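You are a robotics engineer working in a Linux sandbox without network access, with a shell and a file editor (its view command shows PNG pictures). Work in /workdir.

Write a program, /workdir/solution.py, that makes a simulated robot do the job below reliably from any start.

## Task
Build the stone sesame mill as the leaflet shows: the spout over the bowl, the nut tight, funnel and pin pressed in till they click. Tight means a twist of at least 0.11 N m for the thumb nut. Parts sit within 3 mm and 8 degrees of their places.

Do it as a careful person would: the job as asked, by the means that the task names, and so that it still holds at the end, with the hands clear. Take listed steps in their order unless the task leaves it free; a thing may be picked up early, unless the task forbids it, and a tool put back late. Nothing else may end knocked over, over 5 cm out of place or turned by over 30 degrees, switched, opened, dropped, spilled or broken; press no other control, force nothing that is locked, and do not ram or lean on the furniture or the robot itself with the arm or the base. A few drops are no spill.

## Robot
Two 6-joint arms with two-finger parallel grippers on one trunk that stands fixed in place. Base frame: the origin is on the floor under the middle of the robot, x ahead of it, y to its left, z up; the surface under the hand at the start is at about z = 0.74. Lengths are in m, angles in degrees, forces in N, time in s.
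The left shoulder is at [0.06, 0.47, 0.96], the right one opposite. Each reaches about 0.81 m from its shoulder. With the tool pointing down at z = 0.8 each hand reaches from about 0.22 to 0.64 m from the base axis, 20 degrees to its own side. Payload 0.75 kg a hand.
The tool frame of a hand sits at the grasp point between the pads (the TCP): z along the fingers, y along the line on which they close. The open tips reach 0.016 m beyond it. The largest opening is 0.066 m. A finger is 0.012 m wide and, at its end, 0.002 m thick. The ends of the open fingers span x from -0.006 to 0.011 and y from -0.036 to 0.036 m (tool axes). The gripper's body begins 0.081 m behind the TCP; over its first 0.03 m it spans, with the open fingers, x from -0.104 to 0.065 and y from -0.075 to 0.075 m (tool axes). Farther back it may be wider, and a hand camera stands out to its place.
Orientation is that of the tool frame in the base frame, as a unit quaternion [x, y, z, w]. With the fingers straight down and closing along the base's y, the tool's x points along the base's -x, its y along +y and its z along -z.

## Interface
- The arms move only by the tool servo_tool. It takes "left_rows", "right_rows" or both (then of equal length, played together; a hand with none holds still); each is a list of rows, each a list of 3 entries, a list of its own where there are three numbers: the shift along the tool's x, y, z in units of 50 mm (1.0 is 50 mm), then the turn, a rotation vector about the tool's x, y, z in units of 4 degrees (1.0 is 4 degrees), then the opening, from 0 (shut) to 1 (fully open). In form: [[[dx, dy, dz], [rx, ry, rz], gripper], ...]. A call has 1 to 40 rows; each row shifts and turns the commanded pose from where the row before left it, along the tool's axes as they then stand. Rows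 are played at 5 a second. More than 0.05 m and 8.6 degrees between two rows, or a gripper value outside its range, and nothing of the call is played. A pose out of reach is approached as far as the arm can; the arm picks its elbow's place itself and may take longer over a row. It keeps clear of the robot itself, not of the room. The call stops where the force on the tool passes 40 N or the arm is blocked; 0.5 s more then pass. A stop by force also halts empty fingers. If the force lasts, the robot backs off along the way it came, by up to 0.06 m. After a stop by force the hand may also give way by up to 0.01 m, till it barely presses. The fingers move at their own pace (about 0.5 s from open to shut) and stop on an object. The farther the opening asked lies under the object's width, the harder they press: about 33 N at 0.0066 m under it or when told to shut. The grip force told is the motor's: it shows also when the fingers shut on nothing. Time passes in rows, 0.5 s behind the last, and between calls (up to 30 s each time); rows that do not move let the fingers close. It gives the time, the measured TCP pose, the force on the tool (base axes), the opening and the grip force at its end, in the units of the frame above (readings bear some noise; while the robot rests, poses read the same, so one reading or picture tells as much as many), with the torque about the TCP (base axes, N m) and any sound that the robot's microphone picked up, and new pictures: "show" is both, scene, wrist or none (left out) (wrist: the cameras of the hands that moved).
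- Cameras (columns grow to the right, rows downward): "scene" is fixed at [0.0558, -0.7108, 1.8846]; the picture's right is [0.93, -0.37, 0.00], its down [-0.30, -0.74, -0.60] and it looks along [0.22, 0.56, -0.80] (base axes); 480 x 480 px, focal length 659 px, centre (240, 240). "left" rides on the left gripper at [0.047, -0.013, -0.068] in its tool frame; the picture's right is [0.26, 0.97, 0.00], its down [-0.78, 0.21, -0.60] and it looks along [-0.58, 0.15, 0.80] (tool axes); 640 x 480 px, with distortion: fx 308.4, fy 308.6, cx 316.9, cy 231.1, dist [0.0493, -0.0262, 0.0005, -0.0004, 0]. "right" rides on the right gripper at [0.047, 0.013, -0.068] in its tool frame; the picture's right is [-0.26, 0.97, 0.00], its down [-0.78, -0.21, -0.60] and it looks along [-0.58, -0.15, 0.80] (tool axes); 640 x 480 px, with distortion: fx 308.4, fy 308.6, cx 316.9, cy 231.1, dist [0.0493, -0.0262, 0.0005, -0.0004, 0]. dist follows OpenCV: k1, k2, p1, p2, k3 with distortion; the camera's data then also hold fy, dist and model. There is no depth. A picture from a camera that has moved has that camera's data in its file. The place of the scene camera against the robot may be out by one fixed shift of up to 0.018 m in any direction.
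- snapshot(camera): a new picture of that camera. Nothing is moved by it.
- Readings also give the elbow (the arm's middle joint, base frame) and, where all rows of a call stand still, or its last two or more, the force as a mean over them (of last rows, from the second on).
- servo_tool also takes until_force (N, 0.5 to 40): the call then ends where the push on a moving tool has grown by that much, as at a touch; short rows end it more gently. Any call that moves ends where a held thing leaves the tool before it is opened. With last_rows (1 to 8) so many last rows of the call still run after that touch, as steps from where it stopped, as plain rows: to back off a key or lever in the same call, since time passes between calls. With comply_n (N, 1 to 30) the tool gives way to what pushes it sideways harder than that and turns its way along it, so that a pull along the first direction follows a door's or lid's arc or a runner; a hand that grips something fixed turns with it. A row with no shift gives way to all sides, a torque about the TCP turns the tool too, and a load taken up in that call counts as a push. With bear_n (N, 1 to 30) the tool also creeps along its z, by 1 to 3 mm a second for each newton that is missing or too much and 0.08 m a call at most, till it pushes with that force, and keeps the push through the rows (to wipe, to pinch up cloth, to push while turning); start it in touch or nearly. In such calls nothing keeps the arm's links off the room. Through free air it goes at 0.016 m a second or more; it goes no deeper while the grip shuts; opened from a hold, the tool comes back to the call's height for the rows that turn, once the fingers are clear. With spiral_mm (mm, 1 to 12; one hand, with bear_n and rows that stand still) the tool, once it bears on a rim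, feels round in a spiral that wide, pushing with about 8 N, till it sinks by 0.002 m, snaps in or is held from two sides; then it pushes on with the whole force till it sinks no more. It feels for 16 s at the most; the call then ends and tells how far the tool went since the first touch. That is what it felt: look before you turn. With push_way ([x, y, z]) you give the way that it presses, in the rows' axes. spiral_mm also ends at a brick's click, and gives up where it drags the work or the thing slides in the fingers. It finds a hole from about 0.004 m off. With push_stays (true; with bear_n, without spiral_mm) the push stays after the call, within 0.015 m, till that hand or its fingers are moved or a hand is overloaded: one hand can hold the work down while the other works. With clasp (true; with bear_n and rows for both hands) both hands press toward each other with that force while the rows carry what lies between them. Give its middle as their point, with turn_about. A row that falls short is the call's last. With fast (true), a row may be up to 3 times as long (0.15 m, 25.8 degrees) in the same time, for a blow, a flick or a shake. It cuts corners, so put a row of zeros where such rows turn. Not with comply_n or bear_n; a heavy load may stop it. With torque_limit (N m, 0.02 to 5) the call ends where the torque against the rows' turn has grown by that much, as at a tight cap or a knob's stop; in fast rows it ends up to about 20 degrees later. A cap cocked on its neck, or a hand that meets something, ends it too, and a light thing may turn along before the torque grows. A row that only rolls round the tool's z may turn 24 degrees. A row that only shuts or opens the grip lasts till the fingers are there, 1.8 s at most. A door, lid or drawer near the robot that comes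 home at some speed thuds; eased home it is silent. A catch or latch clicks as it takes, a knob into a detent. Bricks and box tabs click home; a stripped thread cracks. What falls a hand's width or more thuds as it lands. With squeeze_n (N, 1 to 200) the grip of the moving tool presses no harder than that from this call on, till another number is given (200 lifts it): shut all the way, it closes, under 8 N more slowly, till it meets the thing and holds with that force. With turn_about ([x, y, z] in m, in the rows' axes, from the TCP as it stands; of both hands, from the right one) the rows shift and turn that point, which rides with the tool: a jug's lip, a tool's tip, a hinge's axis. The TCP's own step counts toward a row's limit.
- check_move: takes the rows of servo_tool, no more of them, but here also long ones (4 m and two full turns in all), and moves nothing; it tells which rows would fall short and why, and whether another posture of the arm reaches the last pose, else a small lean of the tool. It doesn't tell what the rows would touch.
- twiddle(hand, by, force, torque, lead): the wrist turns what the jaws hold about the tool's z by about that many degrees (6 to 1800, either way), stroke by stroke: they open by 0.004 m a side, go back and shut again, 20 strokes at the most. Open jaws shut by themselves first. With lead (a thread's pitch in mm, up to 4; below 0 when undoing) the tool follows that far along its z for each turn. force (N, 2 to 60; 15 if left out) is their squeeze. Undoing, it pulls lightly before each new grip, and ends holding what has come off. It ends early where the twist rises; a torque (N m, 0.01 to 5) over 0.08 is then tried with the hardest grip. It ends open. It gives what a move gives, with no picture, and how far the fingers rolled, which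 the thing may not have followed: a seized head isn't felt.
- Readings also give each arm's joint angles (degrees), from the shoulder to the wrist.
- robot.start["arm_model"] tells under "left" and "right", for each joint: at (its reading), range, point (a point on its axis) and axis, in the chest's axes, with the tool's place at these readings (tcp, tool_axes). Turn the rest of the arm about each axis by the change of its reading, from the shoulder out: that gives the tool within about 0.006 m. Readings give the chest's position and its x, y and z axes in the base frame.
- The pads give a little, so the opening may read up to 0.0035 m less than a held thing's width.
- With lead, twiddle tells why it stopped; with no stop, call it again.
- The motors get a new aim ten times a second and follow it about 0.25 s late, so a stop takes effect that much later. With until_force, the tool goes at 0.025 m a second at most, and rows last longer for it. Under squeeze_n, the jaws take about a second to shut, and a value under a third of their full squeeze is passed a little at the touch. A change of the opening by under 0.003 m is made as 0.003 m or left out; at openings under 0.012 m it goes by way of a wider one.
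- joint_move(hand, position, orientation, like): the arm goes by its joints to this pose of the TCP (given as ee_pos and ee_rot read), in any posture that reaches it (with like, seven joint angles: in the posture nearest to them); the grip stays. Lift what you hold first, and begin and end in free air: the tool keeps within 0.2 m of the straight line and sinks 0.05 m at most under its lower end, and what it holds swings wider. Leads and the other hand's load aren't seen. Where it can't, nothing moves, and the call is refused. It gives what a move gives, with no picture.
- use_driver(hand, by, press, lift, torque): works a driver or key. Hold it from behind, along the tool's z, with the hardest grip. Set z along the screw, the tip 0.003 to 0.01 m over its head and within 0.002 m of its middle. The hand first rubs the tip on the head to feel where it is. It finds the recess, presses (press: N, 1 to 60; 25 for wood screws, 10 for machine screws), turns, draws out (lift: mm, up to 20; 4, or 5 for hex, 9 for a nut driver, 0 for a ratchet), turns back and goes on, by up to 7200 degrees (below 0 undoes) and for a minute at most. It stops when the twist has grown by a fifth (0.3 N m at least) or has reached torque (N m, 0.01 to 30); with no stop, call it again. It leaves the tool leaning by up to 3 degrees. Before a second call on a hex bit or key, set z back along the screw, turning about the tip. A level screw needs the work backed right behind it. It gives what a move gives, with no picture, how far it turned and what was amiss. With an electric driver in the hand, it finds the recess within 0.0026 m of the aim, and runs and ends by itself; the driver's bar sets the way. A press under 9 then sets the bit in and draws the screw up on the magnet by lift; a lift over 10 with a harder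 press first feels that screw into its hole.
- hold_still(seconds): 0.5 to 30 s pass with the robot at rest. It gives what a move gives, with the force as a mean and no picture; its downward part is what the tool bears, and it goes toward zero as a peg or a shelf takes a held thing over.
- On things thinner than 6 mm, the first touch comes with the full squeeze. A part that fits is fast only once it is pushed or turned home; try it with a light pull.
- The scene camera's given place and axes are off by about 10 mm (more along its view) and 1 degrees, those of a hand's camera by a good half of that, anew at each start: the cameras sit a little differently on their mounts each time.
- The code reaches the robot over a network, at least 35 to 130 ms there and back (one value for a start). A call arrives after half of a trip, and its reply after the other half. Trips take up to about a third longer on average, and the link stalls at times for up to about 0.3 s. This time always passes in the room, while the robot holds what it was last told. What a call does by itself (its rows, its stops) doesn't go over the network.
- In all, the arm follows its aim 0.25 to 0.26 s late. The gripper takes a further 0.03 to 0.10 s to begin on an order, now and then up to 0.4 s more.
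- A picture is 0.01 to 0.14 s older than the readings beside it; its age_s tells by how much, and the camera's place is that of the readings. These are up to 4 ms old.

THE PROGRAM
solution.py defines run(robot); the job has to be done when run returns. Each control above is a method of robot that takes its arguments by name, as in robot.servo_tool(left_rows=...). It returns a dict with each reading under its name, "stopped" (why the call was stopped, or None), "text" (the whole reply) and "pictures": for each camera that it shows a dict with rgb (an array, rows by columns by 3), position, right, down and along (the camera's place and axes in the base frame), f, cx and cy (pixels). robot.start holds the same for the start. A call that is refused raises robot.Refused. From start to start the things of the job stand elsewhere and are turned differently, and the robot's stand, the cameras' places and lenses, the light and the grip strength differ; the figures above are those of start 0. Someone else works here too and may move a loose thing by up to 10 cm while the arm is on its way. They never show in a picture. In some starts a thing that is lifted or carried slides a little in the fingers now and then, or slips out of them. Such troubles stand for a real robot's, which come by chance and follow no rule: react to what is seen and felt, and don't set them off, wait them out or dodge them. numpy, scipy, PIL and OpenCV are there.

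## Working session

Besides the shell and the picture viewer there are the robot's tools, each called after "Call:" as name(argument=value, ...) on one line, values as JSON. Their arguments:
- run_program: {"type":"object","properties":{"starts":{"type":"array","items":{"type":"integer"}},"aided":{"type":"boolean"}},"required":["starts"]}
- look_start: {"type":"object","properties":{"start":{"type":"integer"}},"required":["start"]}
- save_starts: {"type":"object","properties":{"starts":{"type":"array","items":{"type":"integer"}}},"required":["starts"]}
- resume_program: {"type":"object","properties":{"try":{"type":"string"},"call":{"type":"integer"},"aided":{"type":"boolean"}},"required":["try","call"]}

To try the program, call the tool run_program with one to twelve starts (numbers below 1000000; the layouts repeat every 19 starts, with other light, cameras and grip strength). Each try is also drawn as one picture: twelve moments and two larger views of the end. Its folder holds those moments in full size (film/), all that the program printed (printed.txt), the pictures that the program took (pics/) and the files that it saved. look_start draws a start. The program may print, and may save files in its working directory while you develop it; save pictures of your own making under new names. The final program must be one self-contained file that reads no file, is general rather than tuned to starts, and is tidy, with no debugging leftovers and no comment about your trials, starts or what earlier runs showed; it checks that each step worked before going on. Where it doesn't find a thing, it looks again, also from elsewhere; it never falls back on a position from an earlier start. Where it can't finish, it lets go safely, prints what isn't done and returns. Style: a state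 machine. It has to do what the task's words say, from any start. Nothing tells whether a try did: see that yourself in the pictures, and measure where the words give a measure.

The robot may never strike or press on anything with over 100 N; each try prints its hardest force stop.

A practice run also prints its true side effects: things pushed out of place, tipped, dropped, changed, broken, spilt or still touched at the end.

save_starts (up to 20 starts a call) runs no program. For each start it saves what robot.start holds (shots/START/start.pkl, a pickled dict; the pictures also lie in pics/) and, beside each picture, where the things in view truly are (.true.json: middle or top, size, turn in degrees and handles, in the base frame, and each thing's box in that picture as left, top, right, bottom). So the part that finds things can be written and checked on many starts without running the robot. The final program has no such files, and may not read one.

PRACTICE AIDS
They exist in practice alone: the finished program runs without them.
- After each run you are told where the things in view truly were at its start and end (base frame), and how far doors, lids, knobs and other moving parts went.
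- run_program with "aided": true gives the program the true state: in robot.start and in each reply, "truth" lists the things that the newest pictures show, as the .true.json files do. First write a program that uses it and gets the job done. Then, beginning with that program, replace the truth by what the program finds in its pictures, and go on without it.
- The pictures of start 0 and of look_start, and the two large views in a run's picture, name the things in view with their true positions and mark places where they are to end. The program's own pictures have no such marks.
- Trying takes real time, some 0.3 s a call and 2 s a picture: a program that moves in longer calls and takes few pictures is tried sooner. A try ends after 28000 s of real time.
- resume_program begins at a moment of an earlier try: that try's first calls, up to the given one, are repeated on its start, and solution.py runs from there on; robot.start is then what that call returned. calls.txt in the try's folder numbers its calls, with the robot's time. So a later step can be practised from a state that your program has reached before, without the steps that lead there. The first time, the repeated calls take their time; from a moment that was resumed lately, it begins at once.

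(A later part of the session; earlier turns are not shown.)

```bash
cd /workdir; cat src/50_find.py src/55_scene.py
```

```text
# ---------------------------------------------------------------- finding things on the table

AREA_CORNER, AREA_SIZE, CELL = np.array([0.17, -0.72]), np.array([0.64, 1.44]), 2 * MM


def area_spots(cell, height):
    axes = (AREA_CORNER[k] + cell * np.arange(round(AREA_SIZE[k] / cell)) for k in (0, 1))
    return np.stack(np.meshgrid(*axes, height, indexing="ij"), -1)[:, :, 0]


def cells_of(points):
    cells = np.round((np.asarray(points)[..., :2] - AREA_CORNER) / CELL)
    return tuple(np.moveaxis(np.clip(cells, 0, np.round(AREA_SIZE / CELL) - 1).astype(int), -1, 0))


def on_slab(kind, pose, points, margin=0.0):
    """Which points lie over the rectangle of a board or of the base."""
    corners, local = kind.shape.wires[:4, 0, :2], pose.local(points)[..., :2]
    return ((local > corners.min(0) - margin) & (local < corners.max(0) + margin)).all(-1)


def log_tones(rgb):
    red, green, blue = np.moveaxis(np.log(np.asarray(rgb, np.float32) + 4), -1, 0)
    return np.stack([red - green, green - blue, (red + green + blue) / 3], -1)


def table_tones(view):
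    """Tones at a grid of spots on the table's plane that the view shows."""
    local = view.camera.local(area_spots(8 * MM, TABLE_TOP)[10:64, 15:150].reshape(-1, 3))
    pixels = view.pixels(local)
    return log_tones(sample(view.rgb, pixels[None])[0][view.shows(pixels) & (local[:, 2] > 0.05)])


def colour_cast(views):
    """A camera's tone of the grey table, which is the brightest and least brown large surface."""
    tones = np.vstack([table_tones(view) for view in views])
    plain = tones @ [-3, -3, 1]
    return np.median(tones[plain > np.percentile(plain, 65)], 0)


def white_of(view):
    tones, cast = table_tones(view), view.arm.cast
    grey = tones[np.abs(tones[:, :2] - cast[:2]).max(1) < 0.05, 2]
    return np.r_[cast[:2], np.percentile(grey, 60) if len(grey) > 60 else cast[2]].astype(np.float32)


def tone_density(tones, tone):
    mean, spread = np.float32(tone)
    return (1 + (((tones - mean) / spread) ** 2).sum(-1) / 5) ** -4 / spread.prod()


class Mosaic:
    """Several views laid on one level plane: their tones, and the edges on which they agree."""

    def __init__(self, views, level, cell):
        self.cell, self.spots = cell, area_spots(cell, level).astype(np.float32)
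        size = self.spots.shape[:2]
        total, self.tones = np.zeros(size, np.float32), np.zeros((*size, 3), np.float32)
        self.edges = np.zeros((2, *size), np.float32)
        for view in views:
            camera = view.camera
            local = (self.spots - np.float32(camera.p)) @ np.float32(camera.R)
            pixels = view.pixels(local)
            shown = cv2.erode(np.uint8(view.shows(pixels) & (local[..., 2] > 0.05)), np.ones((5, 5), np.uint8))
            weight = shown * np.float32((camera.p[2] - level) ** 2 / np.einsum("ijk,ijk->ij", local, local)) ** 2
            tones = log_tones(sample(cv2.GaussianBlur(view.rgb, (0, 0), 400 * cell), pixels)) - white_of(view)
            dx, dy = (cv2.Sobel(tones, -1, *order, scale=0.25) for order in ((0, 1), (1, 0)))
            xx, yy, xy = (np.einsum("ijk,ijk->ij", a, b) for a, b in ((dx, dx), (dy, dy), (dx, dy)))
            self.edges += weight * np.array([xx - yy, 2 * xy]) / (xx + yy + 0.1 ** 2)
            self.tones += weight[..., None] * tones
            total += weight
        self.seen = total > 0.05
        self.edges /= total + 0.05
        self.tones /= total[..., None] + 1e-6

    def chance(self, tone, boards):
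        """How likely each cell has this tone rather than that of the ground there or of some coloured part."""
        wood = np.full(self.seen.shape, 0.0 if boards else 0.5, np.float32)
        for kind, pose in boards.items():
            wood += 0.5 * on_slab(kind, pose, self.spots, 5 * MM) + 0.5 * on_slab(kind, pose, self.spots, -5 * MM)
        rivals = [(wood + 0.02, WOOD_TONE), (np.abs(1.02 - wood), TABLE_TONE)]
        rivals += [(0.5, kind.tone) for kind in (pan, collar, funnel, grip)]
        own = tone_density(self.tones, tone)
        rest = sum(share * tone_density(self.tones, other) for share, other in rivals if other is not tone)
        return np.float32(own / (own + rest + 2) * self.seen)

    def match(self, chance, points, tangents):
        """For every cell: how well a thing with this outline from above fits the edges there, has the tone
        there and stands out by it from the ground round about."""
        half = int(np.abs(points[:, :2]).max() / self.cell) + 6
        cells = np.round(points[:, :2] / self.cell).astype(np.int32) + half
        doubled = 2 * np.arctan2(tangents[:, 0], -tangents[:, 1])
        agreement = 0
        for edges, part in zip(self.edges, (np.cos(doubled), np.sin(doubled))):
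            kernel = np.zeros((2 * half + 1,) * 2, np.float32)
            np.add.at(kernel, tuple(cells.T), part / (len(cells) + 20))
            agreement = agreement + cv2.filter2D(edges, -1, kernel, borderType=cv2.BORDER_CONSTANT)
        inside = cv2.fillConvexPoly(np.zeros_like(kernel), cv2.convexHull(cells[:, ::-1].copy()), 1)
        around = cv2.dilate(inside, np.ones((9, 9))) - cv2.dilate(inside, np.ones((3, 3)))
        tone, beside = (cv2.filter2D(chance, -1, area / area.sum(), borderType=cv2.BORDER_CONSTANT) for area in (inside, around))
        return np.maximum(agreement + 0.05 + 0.7 * np.maximum(tone - 3 * beside, 0), 0) * tone


def resting(kind, rotation, x, y):
    """The pose of a thing that is turned so and rests, on table or board, with its middle over x, y."""
    (r, z), axis = kind.shape.outline.T, rotation[:, 2]
    lowest = (z * axis[2] - r * np.hypot(axis[0], axis[1])).min() if kind in LOOSE else 4 * MM
    foot = np.array([x, y, 0]) - axis * [1, 1, 0] * kind.shape.height / 2
    return Pose(foot + UP * (TABLE_TOP + 4 * MM - lowest), rotation)


def attitudes(kind, tilts):
    if kind in FIXED:
        return [about_z(yaw) for yaw in range(0, kind.period, 4)]
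    return [about_z(heading) @ about_y(tilt) for tilt in tilts
            for heading in range(0, 360, 360 if tilt % 180 == 0 else 60 if tilt < 50 else 20)]


def middle_of(kind, pose):
    return pose.place([0, 0, kind.shape.height / 2])


def showing(views, point, most):
    """The views that show a point from nearest."""
    local = [(view, view.camera.local(point)) for view in views]
    near = [(np.linalg.norm(p), n) for n, (view, p) in enumerate(local) if p[2] > 0.03 and view.shows(view.pixels(p))]
    return [views[n] for distance, n in sorted(near)[:most] if distance < 0.5]


def fleck_depth(pose, sights):
    """How much darker than their surroundings the runner's flecks are in the pictures, if it lies so."""
    depths = []
    for view, camera in sights:
        grey, seen = np.log(view.rgb.mean(2, dtype=np.float32) + 4), camera.inverse() @ pose
        core, halo = (sample(grey, view.pixels(seen.place(FLECKS[:, None] + ring(radius, 0, count=8) * MM))).mean(1)
                      for radius in (0.9, 3.5))
        shown = view.shows(view.pixels(seen.place(FLECKS))) & ~RUNNER.hides(FLECKS, pose.local(camera.p))
        depths += list(np.clip(halo - core, -0.08, 0.08)[shown])
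    return np.mean(depths or [0.0])


def oriented(kind, pose, sights, others=()):
    """The pose of a thing that isn't round, turned about its axis the way the pictures show."""
    pose = best_spin(kind.shape, pose, sights, kind.period, others)
    pose = fit_shape(kind.shape, pose, sights, freedom(0.5, 0.5, 0.3, 2), others, 1).pose
    if kind is runner:
        return max((pose, pose @ upright([0, 0, 0], 180)), key=lambda end: fleck_depth(end, sights))
    return pose


def fit_resting(kind, guess, sights, others=(), hover=lambda kind, pose: 0.0, lodgings=()):
    """Fits a loose thing about where a guess puts its middle, trying the ways in which it may rest there, and
    further `lodgings`. `hover` tells how far a pose is above the ground."""
    def attempt(pose, flat, sights, searches):
        slack = min(9.0, 0.2 / kind.shape.radius)
        level = flat and abs(pose.axis[2]) > 0.99
        spread = freedom(3, 2.5 if flat else 3.5, 0.5 if level else 1.5 if flat else slack, 2 if kind.period else slack)
        fit = fit_shape(kind.shape, pose, sights, spread, others, searches)
        sunk = np.clip((-hover(kind, fit.pose) - 4 * MM) / 0.015, 0, 0.5)
        return replace(fit, support=fit.support * ((1.0 if flat else 0.9) - sunk)), flat

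    x, y, _ = middle_of(kind, guess)
    starts = [(resting(kind, rotation, x, y), flat) for flat, tilts in ((True, kind.tilts), (False, kind.props))
              for rotation in attitudes(kind, tilts)]
    starts = [(pose.moved(-hover(kind, pose) * UP), flat) for pose, flat in starts] + [(pose, False) for pose in lodgings]
    rough = sorted((attempt(pose, flat, sights[:2], 1) for pose, flat in starts), key=lambda entry: -entry[0].support)
    starts = [(guess, False), starts[0]] + [(fit.pose, flat) for fit, flat in rough[:3]]
    best, flat = max((attempt(pose, flat, sights, 2) for pose, flat in starts), key=lambda entry: entry[0].support)
    return attempt(oriented(kind, best.pose, sights, others), flat, sights, 1)[0] if kind.period else best


class Finder:
    """Looks for things in a set of views. `boards` holds the poses of the boards as far as they are known."""

    def __init__(self, views, boards):
        self.views, self.boards, self.mosaics = views, boards, {}

    def mosaic(self, level, cell):
        level = round(level / 0.008 - 0.5) * 0.008 + 0.004
        if (level, cell) not in self.mosaics:
            self.mosaics[level, cell] = Mosaic(self.views, level, cell)
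        return self.mosaics[level, cell]

    def guesses(self, kind, allowed):
        """The likeliest poses of a thing with their scores, at places apart from each other."""
        cell = CELL if kind in LOOSE and kind.shape.radius < 0.04 else 2 * CELL
        rotations = attitudes(kind, [tilt for tilt in kind.tilts if tilt < 100])
        best, which, chances = 0, 0, {}
        for number, rotation in enumerate(rotations):
            pose = resting(kind, rotation, 0, 0)
            points, tangents, _ = kind.shape.edges(pose.local([0, 0.001, 1.1]), cell)
            points, tangents = pose.place(points), tangents @ rotation.T
            mosaic = self.mosaic(np.median(points[:, 2]), cell)
            if mosaic not in chances:
                chances[mosaic] = mosaic.chance(kind.tone, {} if kind in FIXED else self.boards)
            score = mosaic.match(chances[mosaic], points, tangents)
            best, which = np.maximum(best, score), np.where(score > best, number, which)
        best = best * allowed[cells_of(mosaic.spots)]
        peaks = np.argwhere((best == ndimage.maximum_filter(best, int(0.04 / cell))) & (best > max(0.02, 0.5 * best.max())))
        peaks = sorted(map(tuple, peaks), key=lambda peak: -best[peak])[:3]
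        return [(resting(kind, rotations[which[peak]], *mosaic.spots[peak][:2]), best[peak]) for peak in peaks]

    def settle(self, kind, guess):
        if kind in LOOSE:
            return fit_resting(kind, guess, in_room(showing(self.views, middle_of(kind, guess), 4)))
        fits = [fit_shape(kind.shape, guess @ upright([0, 0, 0], yaw), in_room(self.views), freedom(4, 2, 0.2, 2))
                for yaw in ([0] if kind is base else range(0, kind.period, 90))]
        return max(fits, key=lambda fit: fit.support)

    def find(self, kind, allowed):
        """The fit of a thing whose middle lies in the allowed cells of the area, or None."""
        fits = [(self.settle(kind, guess), score) for guess, score in self.guesses(kind, allowed)]
        self.log[:] = [(middle_of(kind, f.pose).round(3).tolist(), round(float(s), 3), round(float(f.support), 2), round(float(f.support * s ** 0.5), 3)) for f, s in fits]  # DEV
        fits = [(fit.support * score ** 0.5, fit) for fit, score in fits]
        merit, fit = max(fits, key=lambda entry: entry[0], default=(0.0, None))
        return fit if merit > 0.05 else None

    log = []  # DEV


# ---------------------------------------------------------------- what stands where

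LEAFLET_SLOPE, LEAFLET_WIDTH = 1.73, 0.43
# The robot itself: how far the trunk extends ahead and aside, and the columns under the shoulders.
TRUNK, COLUMN_RADIUS, REACH = (0.17, 0.3), 0.09, 0.73


def disc(radius):
    return cv2.getStructuringElement(cv2.MORPH_ELLIPSE, (2 * round(radius / CELL) + 1,) * 2)


class Scene:
    """The poses of the things, the extent of the table and the height of whatever else stands about."""

    def __init__(self):
        self.poses = {}
        self.spots = area_spots(CELL, TABLE_TOP)
        self.table = np.ones(self.spots.shape[:2], bool)
        self.clutter = np.zeros(self.spots.shape[:2], np.float32)

    @property
    def boards(self):
        return {kind: self.poses[kind] for kind in (fittings_board, stone_board) if kind in self.poses}

    def supposing(self, kind, pose):
        """A copy of the scene with one thing put elsewhere, or left out."""
        other = copy.copy(self)
        other.poses = {k: p for k, p in {**self.poses, kind: pose}.items() if p is not None}
        return other

    def ground(self, points):
        """The height of the table or the board under each point."""
        tops = [np.where(on_slab(kind, pose, points), pose.p[2] + 8 * MM, 0.0) for kind, pose in self.boards.items()]
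        return np.max(tops + [np.full(points.shape[:-1], self.level)], 0)

    @property
    def level(self):
        return np.median([self.poses[kind].p[2] for kind in FIXED if kind in self.poses] or [TABLE_TOP])

    def hover(self, kind, pose):
        """How far a part's lowest point is above the ground."""
        points = pose.place(kind.shape.points)
        return (points[:, 2] - self.ground(points)).min()

    def distances(self, point):
        return np.linalg.norm(self.spots[..., :2] - point[:2], axis=-1)

    def map_table(self, mosaic):
        """The table is the hull of the largest stretch of plain grey."""
        plain = (mosaic.chance(TABLE_TONE, {}) > 0.5) & (np.hypot(*mosaic.edges) < 0.3)
        labels, _ = ndimage.label(cv2.morphologyEx(np.uint8(plain), cv2.MORPH_OPEN, disc(4 * MM)))
        sizes = np.bincount(labels.ravel())[1:]
        cells = np.argwhere(np.isin(labels, 1 + np.flatnonzero(sizes > 0.15 * sizes.max())))
        hull = cv2.fillConvexPoly(np.zeros(plain.shape, np.uint8), cv2.convexHull(np.int32(cells[:, ::-1])), 1)
        self.table = cv2.dilate(hull, disc(6 * MM)) > 0

    def map_clutter(self, marks):
        """Raises a slope under each leaflet that the surface marks show, and a wall beside the table."""
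        beside = (cv2.dilate(np.uint8(self.table), disc(15 * MM)) == 0) & (self.spots[..., 0] > 0.3)
        self.clutter = np.where(beside, 0.81, 0.0)
        marks = marks[(marks[:, 2] > 0.8) & (marks[:, 2] < 1.05) & (marks[:, 0] > 0.5) & (marks[:, 0] < 1.0)]
        marks = marks[np.linalg.norm((marks - self.poses[base].p)[:, :2], axis=1) > 0.06]
        while len(marks) >= 12:
            frames = about_z(np.arange(-40.0, 41.0))
            feet = frames[:, :2, 0] @ marks[:, :2].T - (marks[:, 2] - TABLE_TOP) / LEAFLET_SLOPE
            votes = np.array([(np.abs(row[:, None] - row) < 4 * MM).sum(1) for row in feet])
            best, mark = np.unravel_index(votes.argmax(), votes.shape)
            if votes.max() < 12:
                break
            across = (marks @ frames[best])[:, 1]
            on_sheet = across[np.abs(feet[best] - feet[best, mark]) < 4 * MM]
            first, last = np.percentile(on_sheet[np.abs(on_sheet - np.median(on_sheet)) < 0.3], [2, 98])
            low, high = min(last - LEAFLET_WIDTH, first) - 0.02, max(first + LEAFLET_WIDTH, last) + 0.02
            depth, side, _ = np.moveaxis(self.spots @ frames[best], -1, 0)
            slope = TABLE_TOP + np.minimum(LEAFLET_SLOPE * (depth - feet[best, mark] + 3 * MM), 0.3)
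            self.clutter = np.maximum(self.clutter, slope * (side > low) * (side < high))
            marks = marks[(across < first - 0.08) | (across > last + 0.08)]

    def gaps(self, points):
        """Distances from points to the nearest obstacle, up to some centimetres."""
        gaps = np.minimum(points[:, 2] - self.level, 0.5 * (points[:, 2] - self.clutter[cells_of(points)]))
        gaps = np.minimum(gaps, np.maximum(points[:, 0] - TRUNK[0], np.abs(points[:, 1]) - TRUNK[1]))
        for shoulder in SHOULDER.values():
            gaps = np.minimum(gaps, np.hypot(*(points - shoulder)[:, :2].T) - COLUMN_RADIUS)
        for kind, pose in self.poses.items():
            size = np.hypot(kind.shape.extent, kind.shape.height / 2) + 0.025
            top = max(pose.p[2], pose.place([0, 0, kind.shape.height])[2]) + 0.05
            near = np.flatnonzero(points[:, 2] < top)
            near = near[(np.abs(points[near, :2] - middle_of(kind, pose)[:2]) < size).all(1)]
            gaps[near] = np.minimum(gaps[near], kind.shape.gap(pose.local(points[near])))
        return gaps

    def clearance(self, poses, cloud):
        """For each of a stack of poses, the room left round a cloud of points (x, y, z, margin) that rides on it."""
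        points = poses.place(cloud[:, :3])
        return (self.gaps(points.reshape(-1, 3)).reshape(points.shape[:2]) - cloud[:, 3]).min(1)

    def lodgings(self, kind, point):
        """How a flat part would lie, either way up, at places round a point: on what is there, and as low as it can."""
        near = self.distances(point) < kind.shape.extent + 0.05
        relief, rest = np.full(near.shape, self.level), self.supposing(kind, None)
        for level in self.level + np.arange(0, 0.18, 2 * MM):
            inside = rest.gaps(self.spots[near] * [1, 1, 0] + level * UP) < 0.5 * MM
            relief[near] = np.where(inside, level, relief[near])
        for tilts in (range(0, 50, 4), range(180, 130, -4)):
            rotations = np.array([about_z(heading) @ about_y(tilt) for tilt in tilts for heading in range(0, 360, 20)])
            poses = Pose(-rotations[..., 2] * kind.shape.height / 2, rotations)
            clouds = poses.place(kind.shape.points[np.hypot(*kind.shape.points.T[:2]) <= kind.shape.radius])
            for shift in itertools.product(np.arange(-33, 34, 11) * MM, repeat=2):
                middle = np.r_[point[:2] + shift, 0]
                heights = (relief[cells_of(clouds + middle)] - clouds[..., 2]).max(1)
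                yield poses[heights.argmin()].moved(middle + heights.min() * UP)

    def room_for(self, kind):
        """The cells in which the middle of a thing may lie, given where the others are."""
        in_reach = np.min([self.distances(shoulder) for shoulder in SHOULDER.values()], 0) < REACH
        allowed = self.table & in_reach & (self.clutter < TABLE_TOP + 0.015)
        for other, pose in self.poses.items():
            if other is not kind and other in FIXED and (kind in FIXED or other is base):
                allowed &= ~on_slab(other, pose, self.spots, 0.05 if kind in FIXED else 0.0)
            elif other is not kind and other in LOOSE and kind in LOOSE:
                allowed &= self.distances(middle_of(other, pose)) > other.shape.radius + 0.5 * kind.shape.radius
        return allowed

    def free_spots(self, kind):
        """Places on flat ground with room for a part, the roomiest and handiest first."""
        ground = self.ground(self.spots)
        taken = self.supposing(kind, None).gaps(np.dstack([self.spots[..., :2], ground + 6 * MM]).reshape(-1, 3)) < 2 * MM
        room = ndimage.distance_transform_edt(np.pad(self.table & ~taken.reshape(ground.shape), 1))[1:-1, 1:-1] * CELL
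        step = ndimage.distance_transform_edt(ndimage.morphological_gradient(ground, 3) < 4 * MM) * CELL
        size = max(kind.shape.radius, kind.shape.height / 2)
        foot = size if kind.tilts[0] else kind.shape.outline[1, 0]
        merit = np.minimum(room - size, 0.06) - 0.1 * self.distances(self.poses[base].p) - (step < foot + 5 * MM)
        spots = []
        while len(spots) < 5 and merit.max() > -0.025:
            spots.append(self.spots[np.unravel_index(merit.argmax(), merit.shape)])
            merit[self.distances(spots[-1]) < 0.08] = -1
        return spots
```

```bash
cd /workdir; cat src/60_plan.py src/20_arm.py
```

```text
# ---------------------------------------------------------------- planning grasps and views

HEADINGS = np.arange(0, 360, 10)
PAD_MIDDLE = 3 * MM
SIGHT = unit([-0.42, 0.0, 0.91])


def box_points(x0, x1, half_width, z0, z1):
    axes = [np.linspace(a, b, int(abs(b - a) / 14) + 2) for a, b in ((x0, x1), (-half_width, half_width), (z0, z1))]
    x, y, z = (grid.ravel() for grid in np.meshgrid(*axes))
    return np.c_[x, y, z][(x == x0) | (x == x1) | (np.abs(y) == half_width) | (z == z0)]


# The gripper's rail, its camera, the bracket opposite the camera and the wrist.
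BODY = np.vstack([box_points(-20, 20, 76, -70, -97), box_points(20, 67, 28, -66, -90), box_points(-110, -30, 27, -93, -120)]
                 + [ring(45, z, count=10) for z in (-130, -170, -210)]) * MM


def hand_cloud(width):
    """Points on the fingers and the gripper's body, each with the room that it needs."""
    corners = finger_corners(width, np.array([16.5, 13, 9, 4, -1, -7, -13, -20, -28, -36, -44, -53, -62]))
    corners[..., 1] = np.clip(corners[..., 1], -width / 2 - 0.033, width / 2 + 0.033)
    fingers = np.concatenate([corners, (corners + corners[:, :, [1, 3, 0, 2]]) / 2], 2).reshape(-1, 3)
    return np.vstack([np.c_[fingers, 1 * MM + 0.06 * (16.5 * MM - fingers[:, 2])], np.c_[BODY, np.full(len(BODY), 7 * MM)]])


@dataclass(frozen=True)
class Hold:
    """How a part is held: with the fingers closing across its axis on a band of this width.

    `spots` pair a height on its axis with the tool z that meets it, in mm, the best first;
    `leans` are the angles between axis and fingers; `squeeze` and `weight` are in N. To press, the hand
    goes down by `plunge` from there, and leaning fingers meet the axis with their leading corners.
    """
    width: float
    spots: tuple
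    leans: tuple
    squeeze: float
    weight: float = 0.0
    plunge: float = 0.0

    @property
    def opening(self):
        return min(self.width + 0.011, FULL_OPENING)

    @cached_property
    def grasps(self):
        """Tool poses in the part's frame, by style and heading."""
        styles = [(height * MM * UP, [PAD_MIDDLE + 0.12 * MM * lean * bool(self.plunge), 0, depth * MM], leaning(HEADINGS, lean))
                  for height, depth in self.spots for lean in self.leans]
        return Pose(np.concatenate([spot - axes @ pad for spot, pad, axes in styles]), np.concatenate([axes for *_, axes in styles]))

    @cached_property
    def drawbacks(self):
        """What speaks against each style."""
        return np.array([0.1 * rank + 0.004 * abs(lean) + 0.1 * (lean < 0) for rank in range(len(self.spots)) for lean in self.leans])


STEEP = (0, 10, 20, 28, 35, 40, 45, 50, 55, 60, -15, -28)
FLAT = STEEP + (66, 73, -40, -48, -56)
ANY = FLAT + (85, 100, 115, -70, -90, -110)
HOLDS = {
    bowl: Hold(0.058, ((32, 4), (32, 8)), STEEP, 20, 0.6),
    pan: Hold(0.0396, ((11.5, 14), (13, 14)), STEEP, 200, 2.5),
    bed: Hold(0.0302, ((32, 13), (33.5, 13)), STEEP, 200, 5.0),
    runner: Hold(0.040, ((36.5, 12), (38.5, 12)), STEEP, 200, 6.0),
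    collar: Hold(0.026, ((8, 13), (9.5, 13)), STEEP, 20),
    nut: Hold(0.030, ((10, 11), (12, 13)), STEEP, 20),
    funnel: Hold(0.0334, ((38, 9), (38, 12.5)), ANY, 20),
    pin: Hold(0.010, ((30, 12.5), (34, 14.5), (44, 13.5), (24, 13.5), (6, 13)), ANY, 200),
    grip: Hold(0.0222, ((33, 8), (36, 12)), FLAT, 20),
}
# Friction doesn't bear the push: the open fingers wedge in the funnel's mouth, and slide onto the pin's flange.
PRESSES = {funnel: Hold(0.004, ((51.5, 11),), STEEP, 0, plunge=9 * MM), pin: Hold(0.010, ((22, 14.5), (25, 14.5)), STEEP, 200, plunge=3 * MM)}


@dataclass
class Move:
    """One carrying of a part. `grasp` is the tool in the part's frame; `taken` and `held` are the part in the
    tool's frame, as the fingers shut on it and as it was last seen."""
    worth: float
    arm: Arm
    grasp: Pose
    goal: Pose
    to_seat: bool = True
    taken: Pose = None
    held: Pose = None


def squared(kind, pose):
    """A round part's pose, turned about its own axis so that its y is level."""
    if kind.period:
        return pose
    return Pose(pose.p, about_z(bearing(pose.axis)) @ about_y(angle_between(pose.axis, UP)))


def spins(kind):
    """The turns about its axis with which a part may be put down. The runner can be turned once it is on."""
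    return np.arange(0, 360, 10 if kind is runner else kind.period or 10)


class Planner:
    """Chooses grasps, views and routes. `whim` blurs its ranking, so that what has failed is tried another way."""

    def __init__(self, arms, scene):
        self.arms, self.scene = arms, scene
        self.whim, self.random = 0.0, np.random.default_rng(0)

    def rise(self, kind, pose):
        """How far a part has to be lifted from a pose to be free of all beneath it."""
        points, rest = pose.place(kind.shape.points), self.scene.supposing(kind, None)
        blocked = [lift for lift in np.arange(0.03, 0.16, 0.004) if rest.gaps(points + lift * UP).min() < 0.014]
        return max(blocked, default=0.03) + 0.004

    def merits(self, kind, pose, grasps, hold):
        """How well each arm can take or leave a part at a pose with each grasp; below 0 where it can't.

        A stretched elbow mistakes its own friction for force, the more so under load.
        """
        rise, hover = self.rise(kind, pose), self.scene.hover(kind, pose)
        pose = pose.moved(-hover * UP) if abs(hover) < 4 * MM else pose
        tools, reach = pose @ grasps, []
        for arm in self.arms:
            low, high = arm.joints_for(tools), arm.joints_for(tools.moved(rise * UP))
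            ease = np.minimum(np.minimum(joint_margin(low), joint_margin(high)) / 15,
                              (np.minimum(low, high)[:, 2] - JOINT_LOW[2]) / (25 + 5 * hold.weight))
            reach.append(np.where(np.abs(low - high).max(1) < 50, np.minimum(ease, 1), -1))
        reach = np.array(reach)
        room = np.where(reach.max(0) > 0, 2.5 * MM, -1.0)
        there, gone, wide = self.scene.supposing(kind, pose), self.scene.supposing(kind, None), hand_cloud(hold.opening)
        for scene, cloud, lift in ((there, wide[:16], 0.0), (there, wide[::7], 0.0), (there, wide, 0.0), (there, wide, 0.01),
                                   (there, wide, 0.025), (gone, hand_cloud(hold.width if hold.squeeze else hold.opening), -hold.plunge)):
            chosen = np.flatnonzero(room > 0)
            if len(chosen):
                room[chosen] = np.minimum(room[chosen], scene.clearance(tools[chosen].moved(lift * UP), cloud))
        merits = 1 + np.sqrt(np.abs(room) / (2.5 * MM)) + np.sqrt(np.abs(reach)) + self.whim * self.random.random(reach.shape)
        return np.where((room > 0) & (reach > 0), merits, -9)

    def options(self, kind, pose, holds=HOLDS):
        """The merits of a part's usual grasps, by arm, style and heading."""
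        return self.merits(kind, pose, holds[kind].grasps, holds[kind]).reshape(2, -1, len(HEADINGS))

    def pair(self, kind, taking, leaving, goal):
        """The best move to a goal, given the options at both ends."""
        leaving = np.stack([np.roll(leaving, -spin // 10, 2) for spin in spins(kind)], -1)
        worth = taking[..., None] + leaving - HOLDS[kind].drawbacks[:, None, None]
        worth -= 0.002 * np.abs(wrapped(spins(kind), kind.period or 10))
        arm, style, heading, k = np.unravel_index(worth.argmax(), worth.shape)
        return Move(worth.max(), self.arms[arm], HOLDS[kind].grasps[style * len(HEADINGS) + heading],
                    goal @ upright([0, 0, 0], spins(kind)[k]))

    def stopovers(self, kind):
        """Poses in which a part can be put down for a while."""
        for x, y, _ in self.scene.free_spots(kind):
            for heading in range(0, kind.period or (360 if kind.tilts[0] else 1), 60):
                pose = resting(kind, about_z(heading) @ about_y(kind.tilts[0]), x, y)
                pose = pose.moved(-self.scene.hover(kind, pose) * UP)
                if self.scene.supposing(kind, None).gaps(pose.moved(0.01 * UP).place(kind.shape.points)).min() > 7 * MM:
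                    yield pose

    def move(self, kind, seat):
        """The next move of a part: to its seat, or else to a stopover from which that can be done."""
        taking, leaving = self.options(kind, self.scene.poses[kind]), self.options(kind, seat)
        best = self.pair(kind, taking, leaving, seat)
        for stopover in self.stopovers(kind) if taking.max() > 0 and leaving.max() > 0 else ():
            if best.worth > (3.6 if best.to_seat else 4.2):
                break
            there = self.options(kind, stopover)
            first = self.pair(kind, taking, there, stopover)
            worth = min(first.worth, self.pair(kind, there, leaving, seat).worth - 0.8)
            best = max(best, replace(first, worth=worth, to_seat=False), key=lambda move: move.worth)
        return best if best.worth > 0 else None

    def leaving(self, kind, move, goal):
        """The move changed to end at a goal, for the part as it now lies in the hand, or None."""
        turns = spins(kind)
        grasps = Pose(np.zeros((len(turns), 3)), about_z(turns)) @ move.held.inverse()
        merits = self.merits(kind, goal, grasps, HOLDS[kind])[self.arms.index(move.arm)] - 0.004 * np.abs(wrapped(turns))
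        return replace(move, goal=goal @ upright([0, 0, 0], turns[merits.argmax()])) if merits.max() > 0 else None

    def pressing(self, kind):
        """The arm and the grasp that yield least in pressing a part home."""
        pose, hold, choices = self.scene.poses[kind], PRESSES[kind], []
        for arm, merits in zip(self.arms, self.options(kind, pose, PRESSES) - hold.drawbacks[:, None]):
            for k in np.flatnonzero(merits > 0):
                q = arm.joints_for(pose @ hold.grasps[k])
                choices.append((merits.flat[k] - np.sum((arm.give(q, push=20) / 5) ** 2) - 0.02 * max(55 - q[2], 0), arm, hold.grasps[k]))
        if not choices:
            raise Trouble(f"no hand can press the {kind.name}")
        return max(choices, key=lambda choice: choice[0])[1:]

    def stroke(self, kind):
        """The arm and the run of tool poses, in the part's frame, that turn it farthest clockwise."""
        pose, grasps, count = self.scene.poses[kind], HOLDS[kind].grasps, len(HEADINGS)
        runs = []
        for arm, options in zip(self.arms, self.options(kind, pose)):
            postures = arm.joints_for(pose @ grasps)
            for style, first in np.argwhere(options > 2.2):
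                run = style * count + (first - np.arange(13)) % count
                good = (options.ravel()[run] > 2.2) & (np.abs(np.diff(postures[run], axis=0, prepend=postures[run[:1]])).max(1) < 25)
                run = run[:np.argmin(np.r_[good, False])]
                runs.append((len(run) + 6 * (options.ravel()[run].min() - HOLDS[kind].drawbacks[style]), arm, grasps[run]))
        if not runs:
            raise Trouble(f"no hand can turn the {kind.name}")
        return max(runs, key=lambda run: run[0])[1:]

    def vantages(self, arm, target, distance, wishes):
        """For each wished heading (from the arm's own) and lean, the nearest free tool pose that shows the target."""
        headings, leans, scales = (grid.ravel() for grid in np.meshgrid(np.arange(-90, 91, 10), np.arange(-25, 56, 5), [1, 1.25, 1.6]))
        axes = leaning(bearing(target - SHOULDER[arm.side]) + headings, leans)
        tools = Pose(target - (axes @ (CAMERA_PLACE[arm.side] + distance * scales[:, None] * SIGHT)[..., None])[..., 0], axes)
        postures = arm.joints_for(tools)
        free = np.flatnonzero((joint_margin(postures) > 3) & (postures[:, 2] > 30))
        free = free[self.scene.clearance(tools[free], hand_cloud(FULL_OPENING)) > 0.018]
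        chosen = [free[np.argmin(np.hypot(headings[free] - heading, leans[free] - lean) + 50 * scales[free])]
                  for heading, lean in wishes if len(free)]
        return [tools[k] for k in dict.fromkeys(chosen)]

    def route(self, arm, end, cloud, scene, pace=1.0):
        """Postures that ease from the present one to another, arching over whatever stands between."""
        count = int(1.3 * len(arm.between(arm.goal, end)) / pace) + 2
        shares = (1 - np.cos(np.linspace(0, np.pi, count + 1)))[:, None] / 2
        arch, best = np.sqrt(np.abs(np.sin(np.pi * shares))) * [0, -1, 0, 0, 0, 0], None
        for height in (0, 2, 4, 7, 10, 14, 19, 25):
            postures = arm.goal + shares * (end - arm.goal) + height * arch
            tools = arm.tool_at(postures)
            room = scene.clearance(tools, cloud)
            gone = [np.linalg.norm(tools.p - tools.p[k], axis=1) for k in (0, -1)]
            spare = (room - np.minimum(0.02, np.minimum(room[0] + 0.1 * gone[0], room[-1] + 0.1 * gone[1]))).min()
            if best is None or spare > best[0]:
                best = spare, postures[1:]
            if spare > -2 * MM:
                break
        return best[1]


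# ---------------------------------------------------------------- one arm

FULL_OPENING = 0.066
CAMERA_PLACE = {"left": np.array([0.0475, -0.0126, -0.0678]), "right": np.array([0.0475, 0.0126, -0.0678])}
MIRROR = {"left": np.ones(6), "right": np.array([-1, 1, 1, -1, 1, -1])}
STIFFNESS = np.array([43.0, 265.0, 227.0, 42.0, 37.0, 10.4])  # N m per radian
FRICTION = np.array([0.13, 0.65, 0.28, 0.12, 0.12, 0.10])  # how far a joint trails its aim


def camera_axes(picture):
    axes = np.array([picture["right"], picture["down"], picture["along"]]).T
    return Rotation.from_matrix(axes).as_matrix()


class Arm:
    """Moves one arm in true coordinates, making up for its soft joints and their friction.

    `errors` holds six joint offsets, the camera's shift (mm) and turn on its mount, and the shoulder's
    shift (mm). `q` is the joint vector read and `goal` the one wanted; `aim` is the one commanded,
    which lies beyond it by the `sag` learnt so far and by the friction on each joint's `way`.
    """

    def __init__(self, robot, side):
        self.robot, self.side = robot, side
        self.errors, self.sag, self.way = np.zeros(15), np.zeros(6), np.zeros(6)
        self.opening, self.load, self.clicks, self.adrift, self.cast = FULL_OPENING, 0.0, 0, True, None
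        self.read(robot.start)
        self.aim = self.goal = self.q
        picture, tool = robot.start["pictures"][side], forward(side, self.q)
        self.mount = Pose(CAMERA_PLACE[side], tool.R.T @ camera_axes(picture))
        self.picture_shift = picture["position"] - tool.place(self.mount.p)

    def read(self, reply):
        """The joint readings tell the tool's turn best, the tool's reading its place."""
        self.reply = reply
        angles = np.array(reply[self.side + "_joint angles"])[[0, 1, 3, 4, 5, 6]] * MIRROR[self.side] * MIRROR["right"]
        self.q = inverse(self.side, Pose(np.array(reply[self.side + "_ee_pos"]), forward(self.side, angles).R))
        self.width = reply[self.side + "_gripper_width"]
        self.clicks += bool(re.search("heard:.*(snap|click)", reply["text"]))

    def tool_at(self, q, errors=None):
        errors = self.errors if errors is None else errors
        return forward(self.side, q + errors[:6]).moved(errors[12:] * MM)

    def camera_mount(self, errors=None):
        errors = self.errors if errors is None else errors
        return Pose(self.mount.p + errors[6:9] * MM, turn(errors[9:12]) @ self.mount.R)

    def joints_for(self, pose):
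        return inverse(self.side, pose.moved(-self.errors[12:] * MM)) - self.errors[:6]

    @property
    def pose(self):
        return self.tool_at(self.q)

    @property
    def lag(self):
        """How far the tool is from where it is wanted."""
        return self.pose.p - self.tool_at(self.goal).p

    def snapshot(self):
        return View(self, self.robot.snapshot(camera=self.side)["pictures"][self.side])

    def between(self, start, end):
        """Joint vectors on the straight way in joint space, close enough together to be rows."""
        for count in itertools.count(1):
            postures = np.linspace(start, end, count + 1)
            poses = forward(self.side, postures)
            turns = turn_of(poses.R[:-1].swapaxes(1, 2) @ poses.R[1:])
            if np.linalg.norm(np.diff(poses.p, axis=0), axis=1).max() < 0.048 and np.linalg.norm(turns, axis=1).max() < 8.3:
                return list(postures[1:])

    def send(self, aims, **options):
        poses = [forward(self.side, q) for q in [self.aim] + aims]
        steps = [a.inverse() @ b for a, b in zip(poses, poses[1:])]
        rows = [[(s.p / 0.05).tolist(), (turn_of(s.R) / 4).tolist(), self.opening / FULL_OPENING] for s in steps]
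        self.read(self.robot.servo_tool(**{self.side + "_rows": rows}, **options))
        self.aim = self.q if self.reply["stopped"] else aims[-1]

    def play(self, aims, **options):
        """Sends joint aims as rows. Where they lead out of reach, the arm goes back the way it came."""
        aims = [q for start, end in zip([self.aim] + aims, aims) for q in self.between(start, end)]
        for first in range(0, len(aims), 40):
            start, batch = self.aim, aims[first:first + 40]
            self.send(batch, **options)
            reason = self.reply["stopped"]
            if not reason and "out of reach" in self.reply["text"]:
                reason = "out of reach"
                self.send(batch[-2::-1] + [start])
            if reason:
                self.goal, self.adrift = self.q, True
                self.learn(1.0)
                raise Stopped(f"the {self.side} arm was stopped: {reason}")

    def give(self, q, push=0.0, twist=0.0):
        """How far the joints yield while the tool bears its load, pushes down (N) and twists about the vertical (N m)."""
        return np.degrees(jacobian(self.side, q) @ [0, 0, self.load - push, 0, 0, twist] / STIFFNESS)

    def follow(self, postures, rest=1, push=0.0, twist=0.0, **options):
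        """Leads the joints through the postures, then rests for some rows."""
        aims, last = [], self.goal
        for q in postures:
            moving = np.abs(q - last) > 0.035
            self.way, last = np.where(moving, np.sign(q - last), self.way), np.where(moving, q, last)
            aims.append(q + self.sag + self.way * FRICTION + self.give(q, push, twist))
        self.goal = postures[-1]
        self.play(aims + aims[-1:] * rest, **options)

    def learn(self, share=0.8):
        """Takes a share of what the joints miss their goal by as sag; only true in free air."""
        self.sag += share * (self.aim - self.q - self.way * FRICTION - self.give(self.goal) - self.sag)

    def glide(self, pose, step=0.008, **options):
        """Moves the tool on a straight line."""
        start = self.tool_at(self.goal)
        count = int(max(np.linalg.norm(pose.p - start.p) / step, np.linalg.norm(turn_of(pose.R @ start.R.T)) / 4)) + 1
        self.follow([self.joints_for(start.toward(pose, (k + 1) / count)) for k in range(count)], **options)

    def relax(self, pose):
        """Aims at a pose close to the present one without reversing the joints' friction."""
        self.goal = self.joints_for(pose)
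        self.follow([self.goal])

    def come_down(self, pose, tolerance):
        """Lowers the tool to a pose in free air. Joints at rest stick, so the aim is corrected on the way."""
        for attempt in range(4):
            if attempt:
                self.glide(pose.moved(0.026 * UP), rest=0)
            for height in (0.014, 0.0):
                self.glide(pose.moved(height * UP), step=0.004)
                self.learn(0.55)
                st(self, 'down %.0f' % (height * 1e3))  # DEV
            if np.hypot(*self.lag[:2]) < tolerance * (1 + attempt / 4) and abs(self.lag[2]) < (1.5 + attempt / 2) * MM:
                return

    def grip(self, opening, squeeze=200.0):
        self.opening = float(np.clip(opening, 0.0, FULL_OPENING))
        self.play([self.aim] * 4, squeeze_n=squeeze)

    def anchor(self):
        """Makes the commanded pose known again after a stop has changed it."""
        pose, self.adrift = forward(self.side, self.aim), False
        with suppress(self.robot.Refused):
            self.read(self.robot.joint_move(hand=self.side, position=pose.p.tolist(),
                                            orientation=Rotation.from_matrix(pose.R).as_quat().tolist()))
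            self.sag = np.zeros(6)
```

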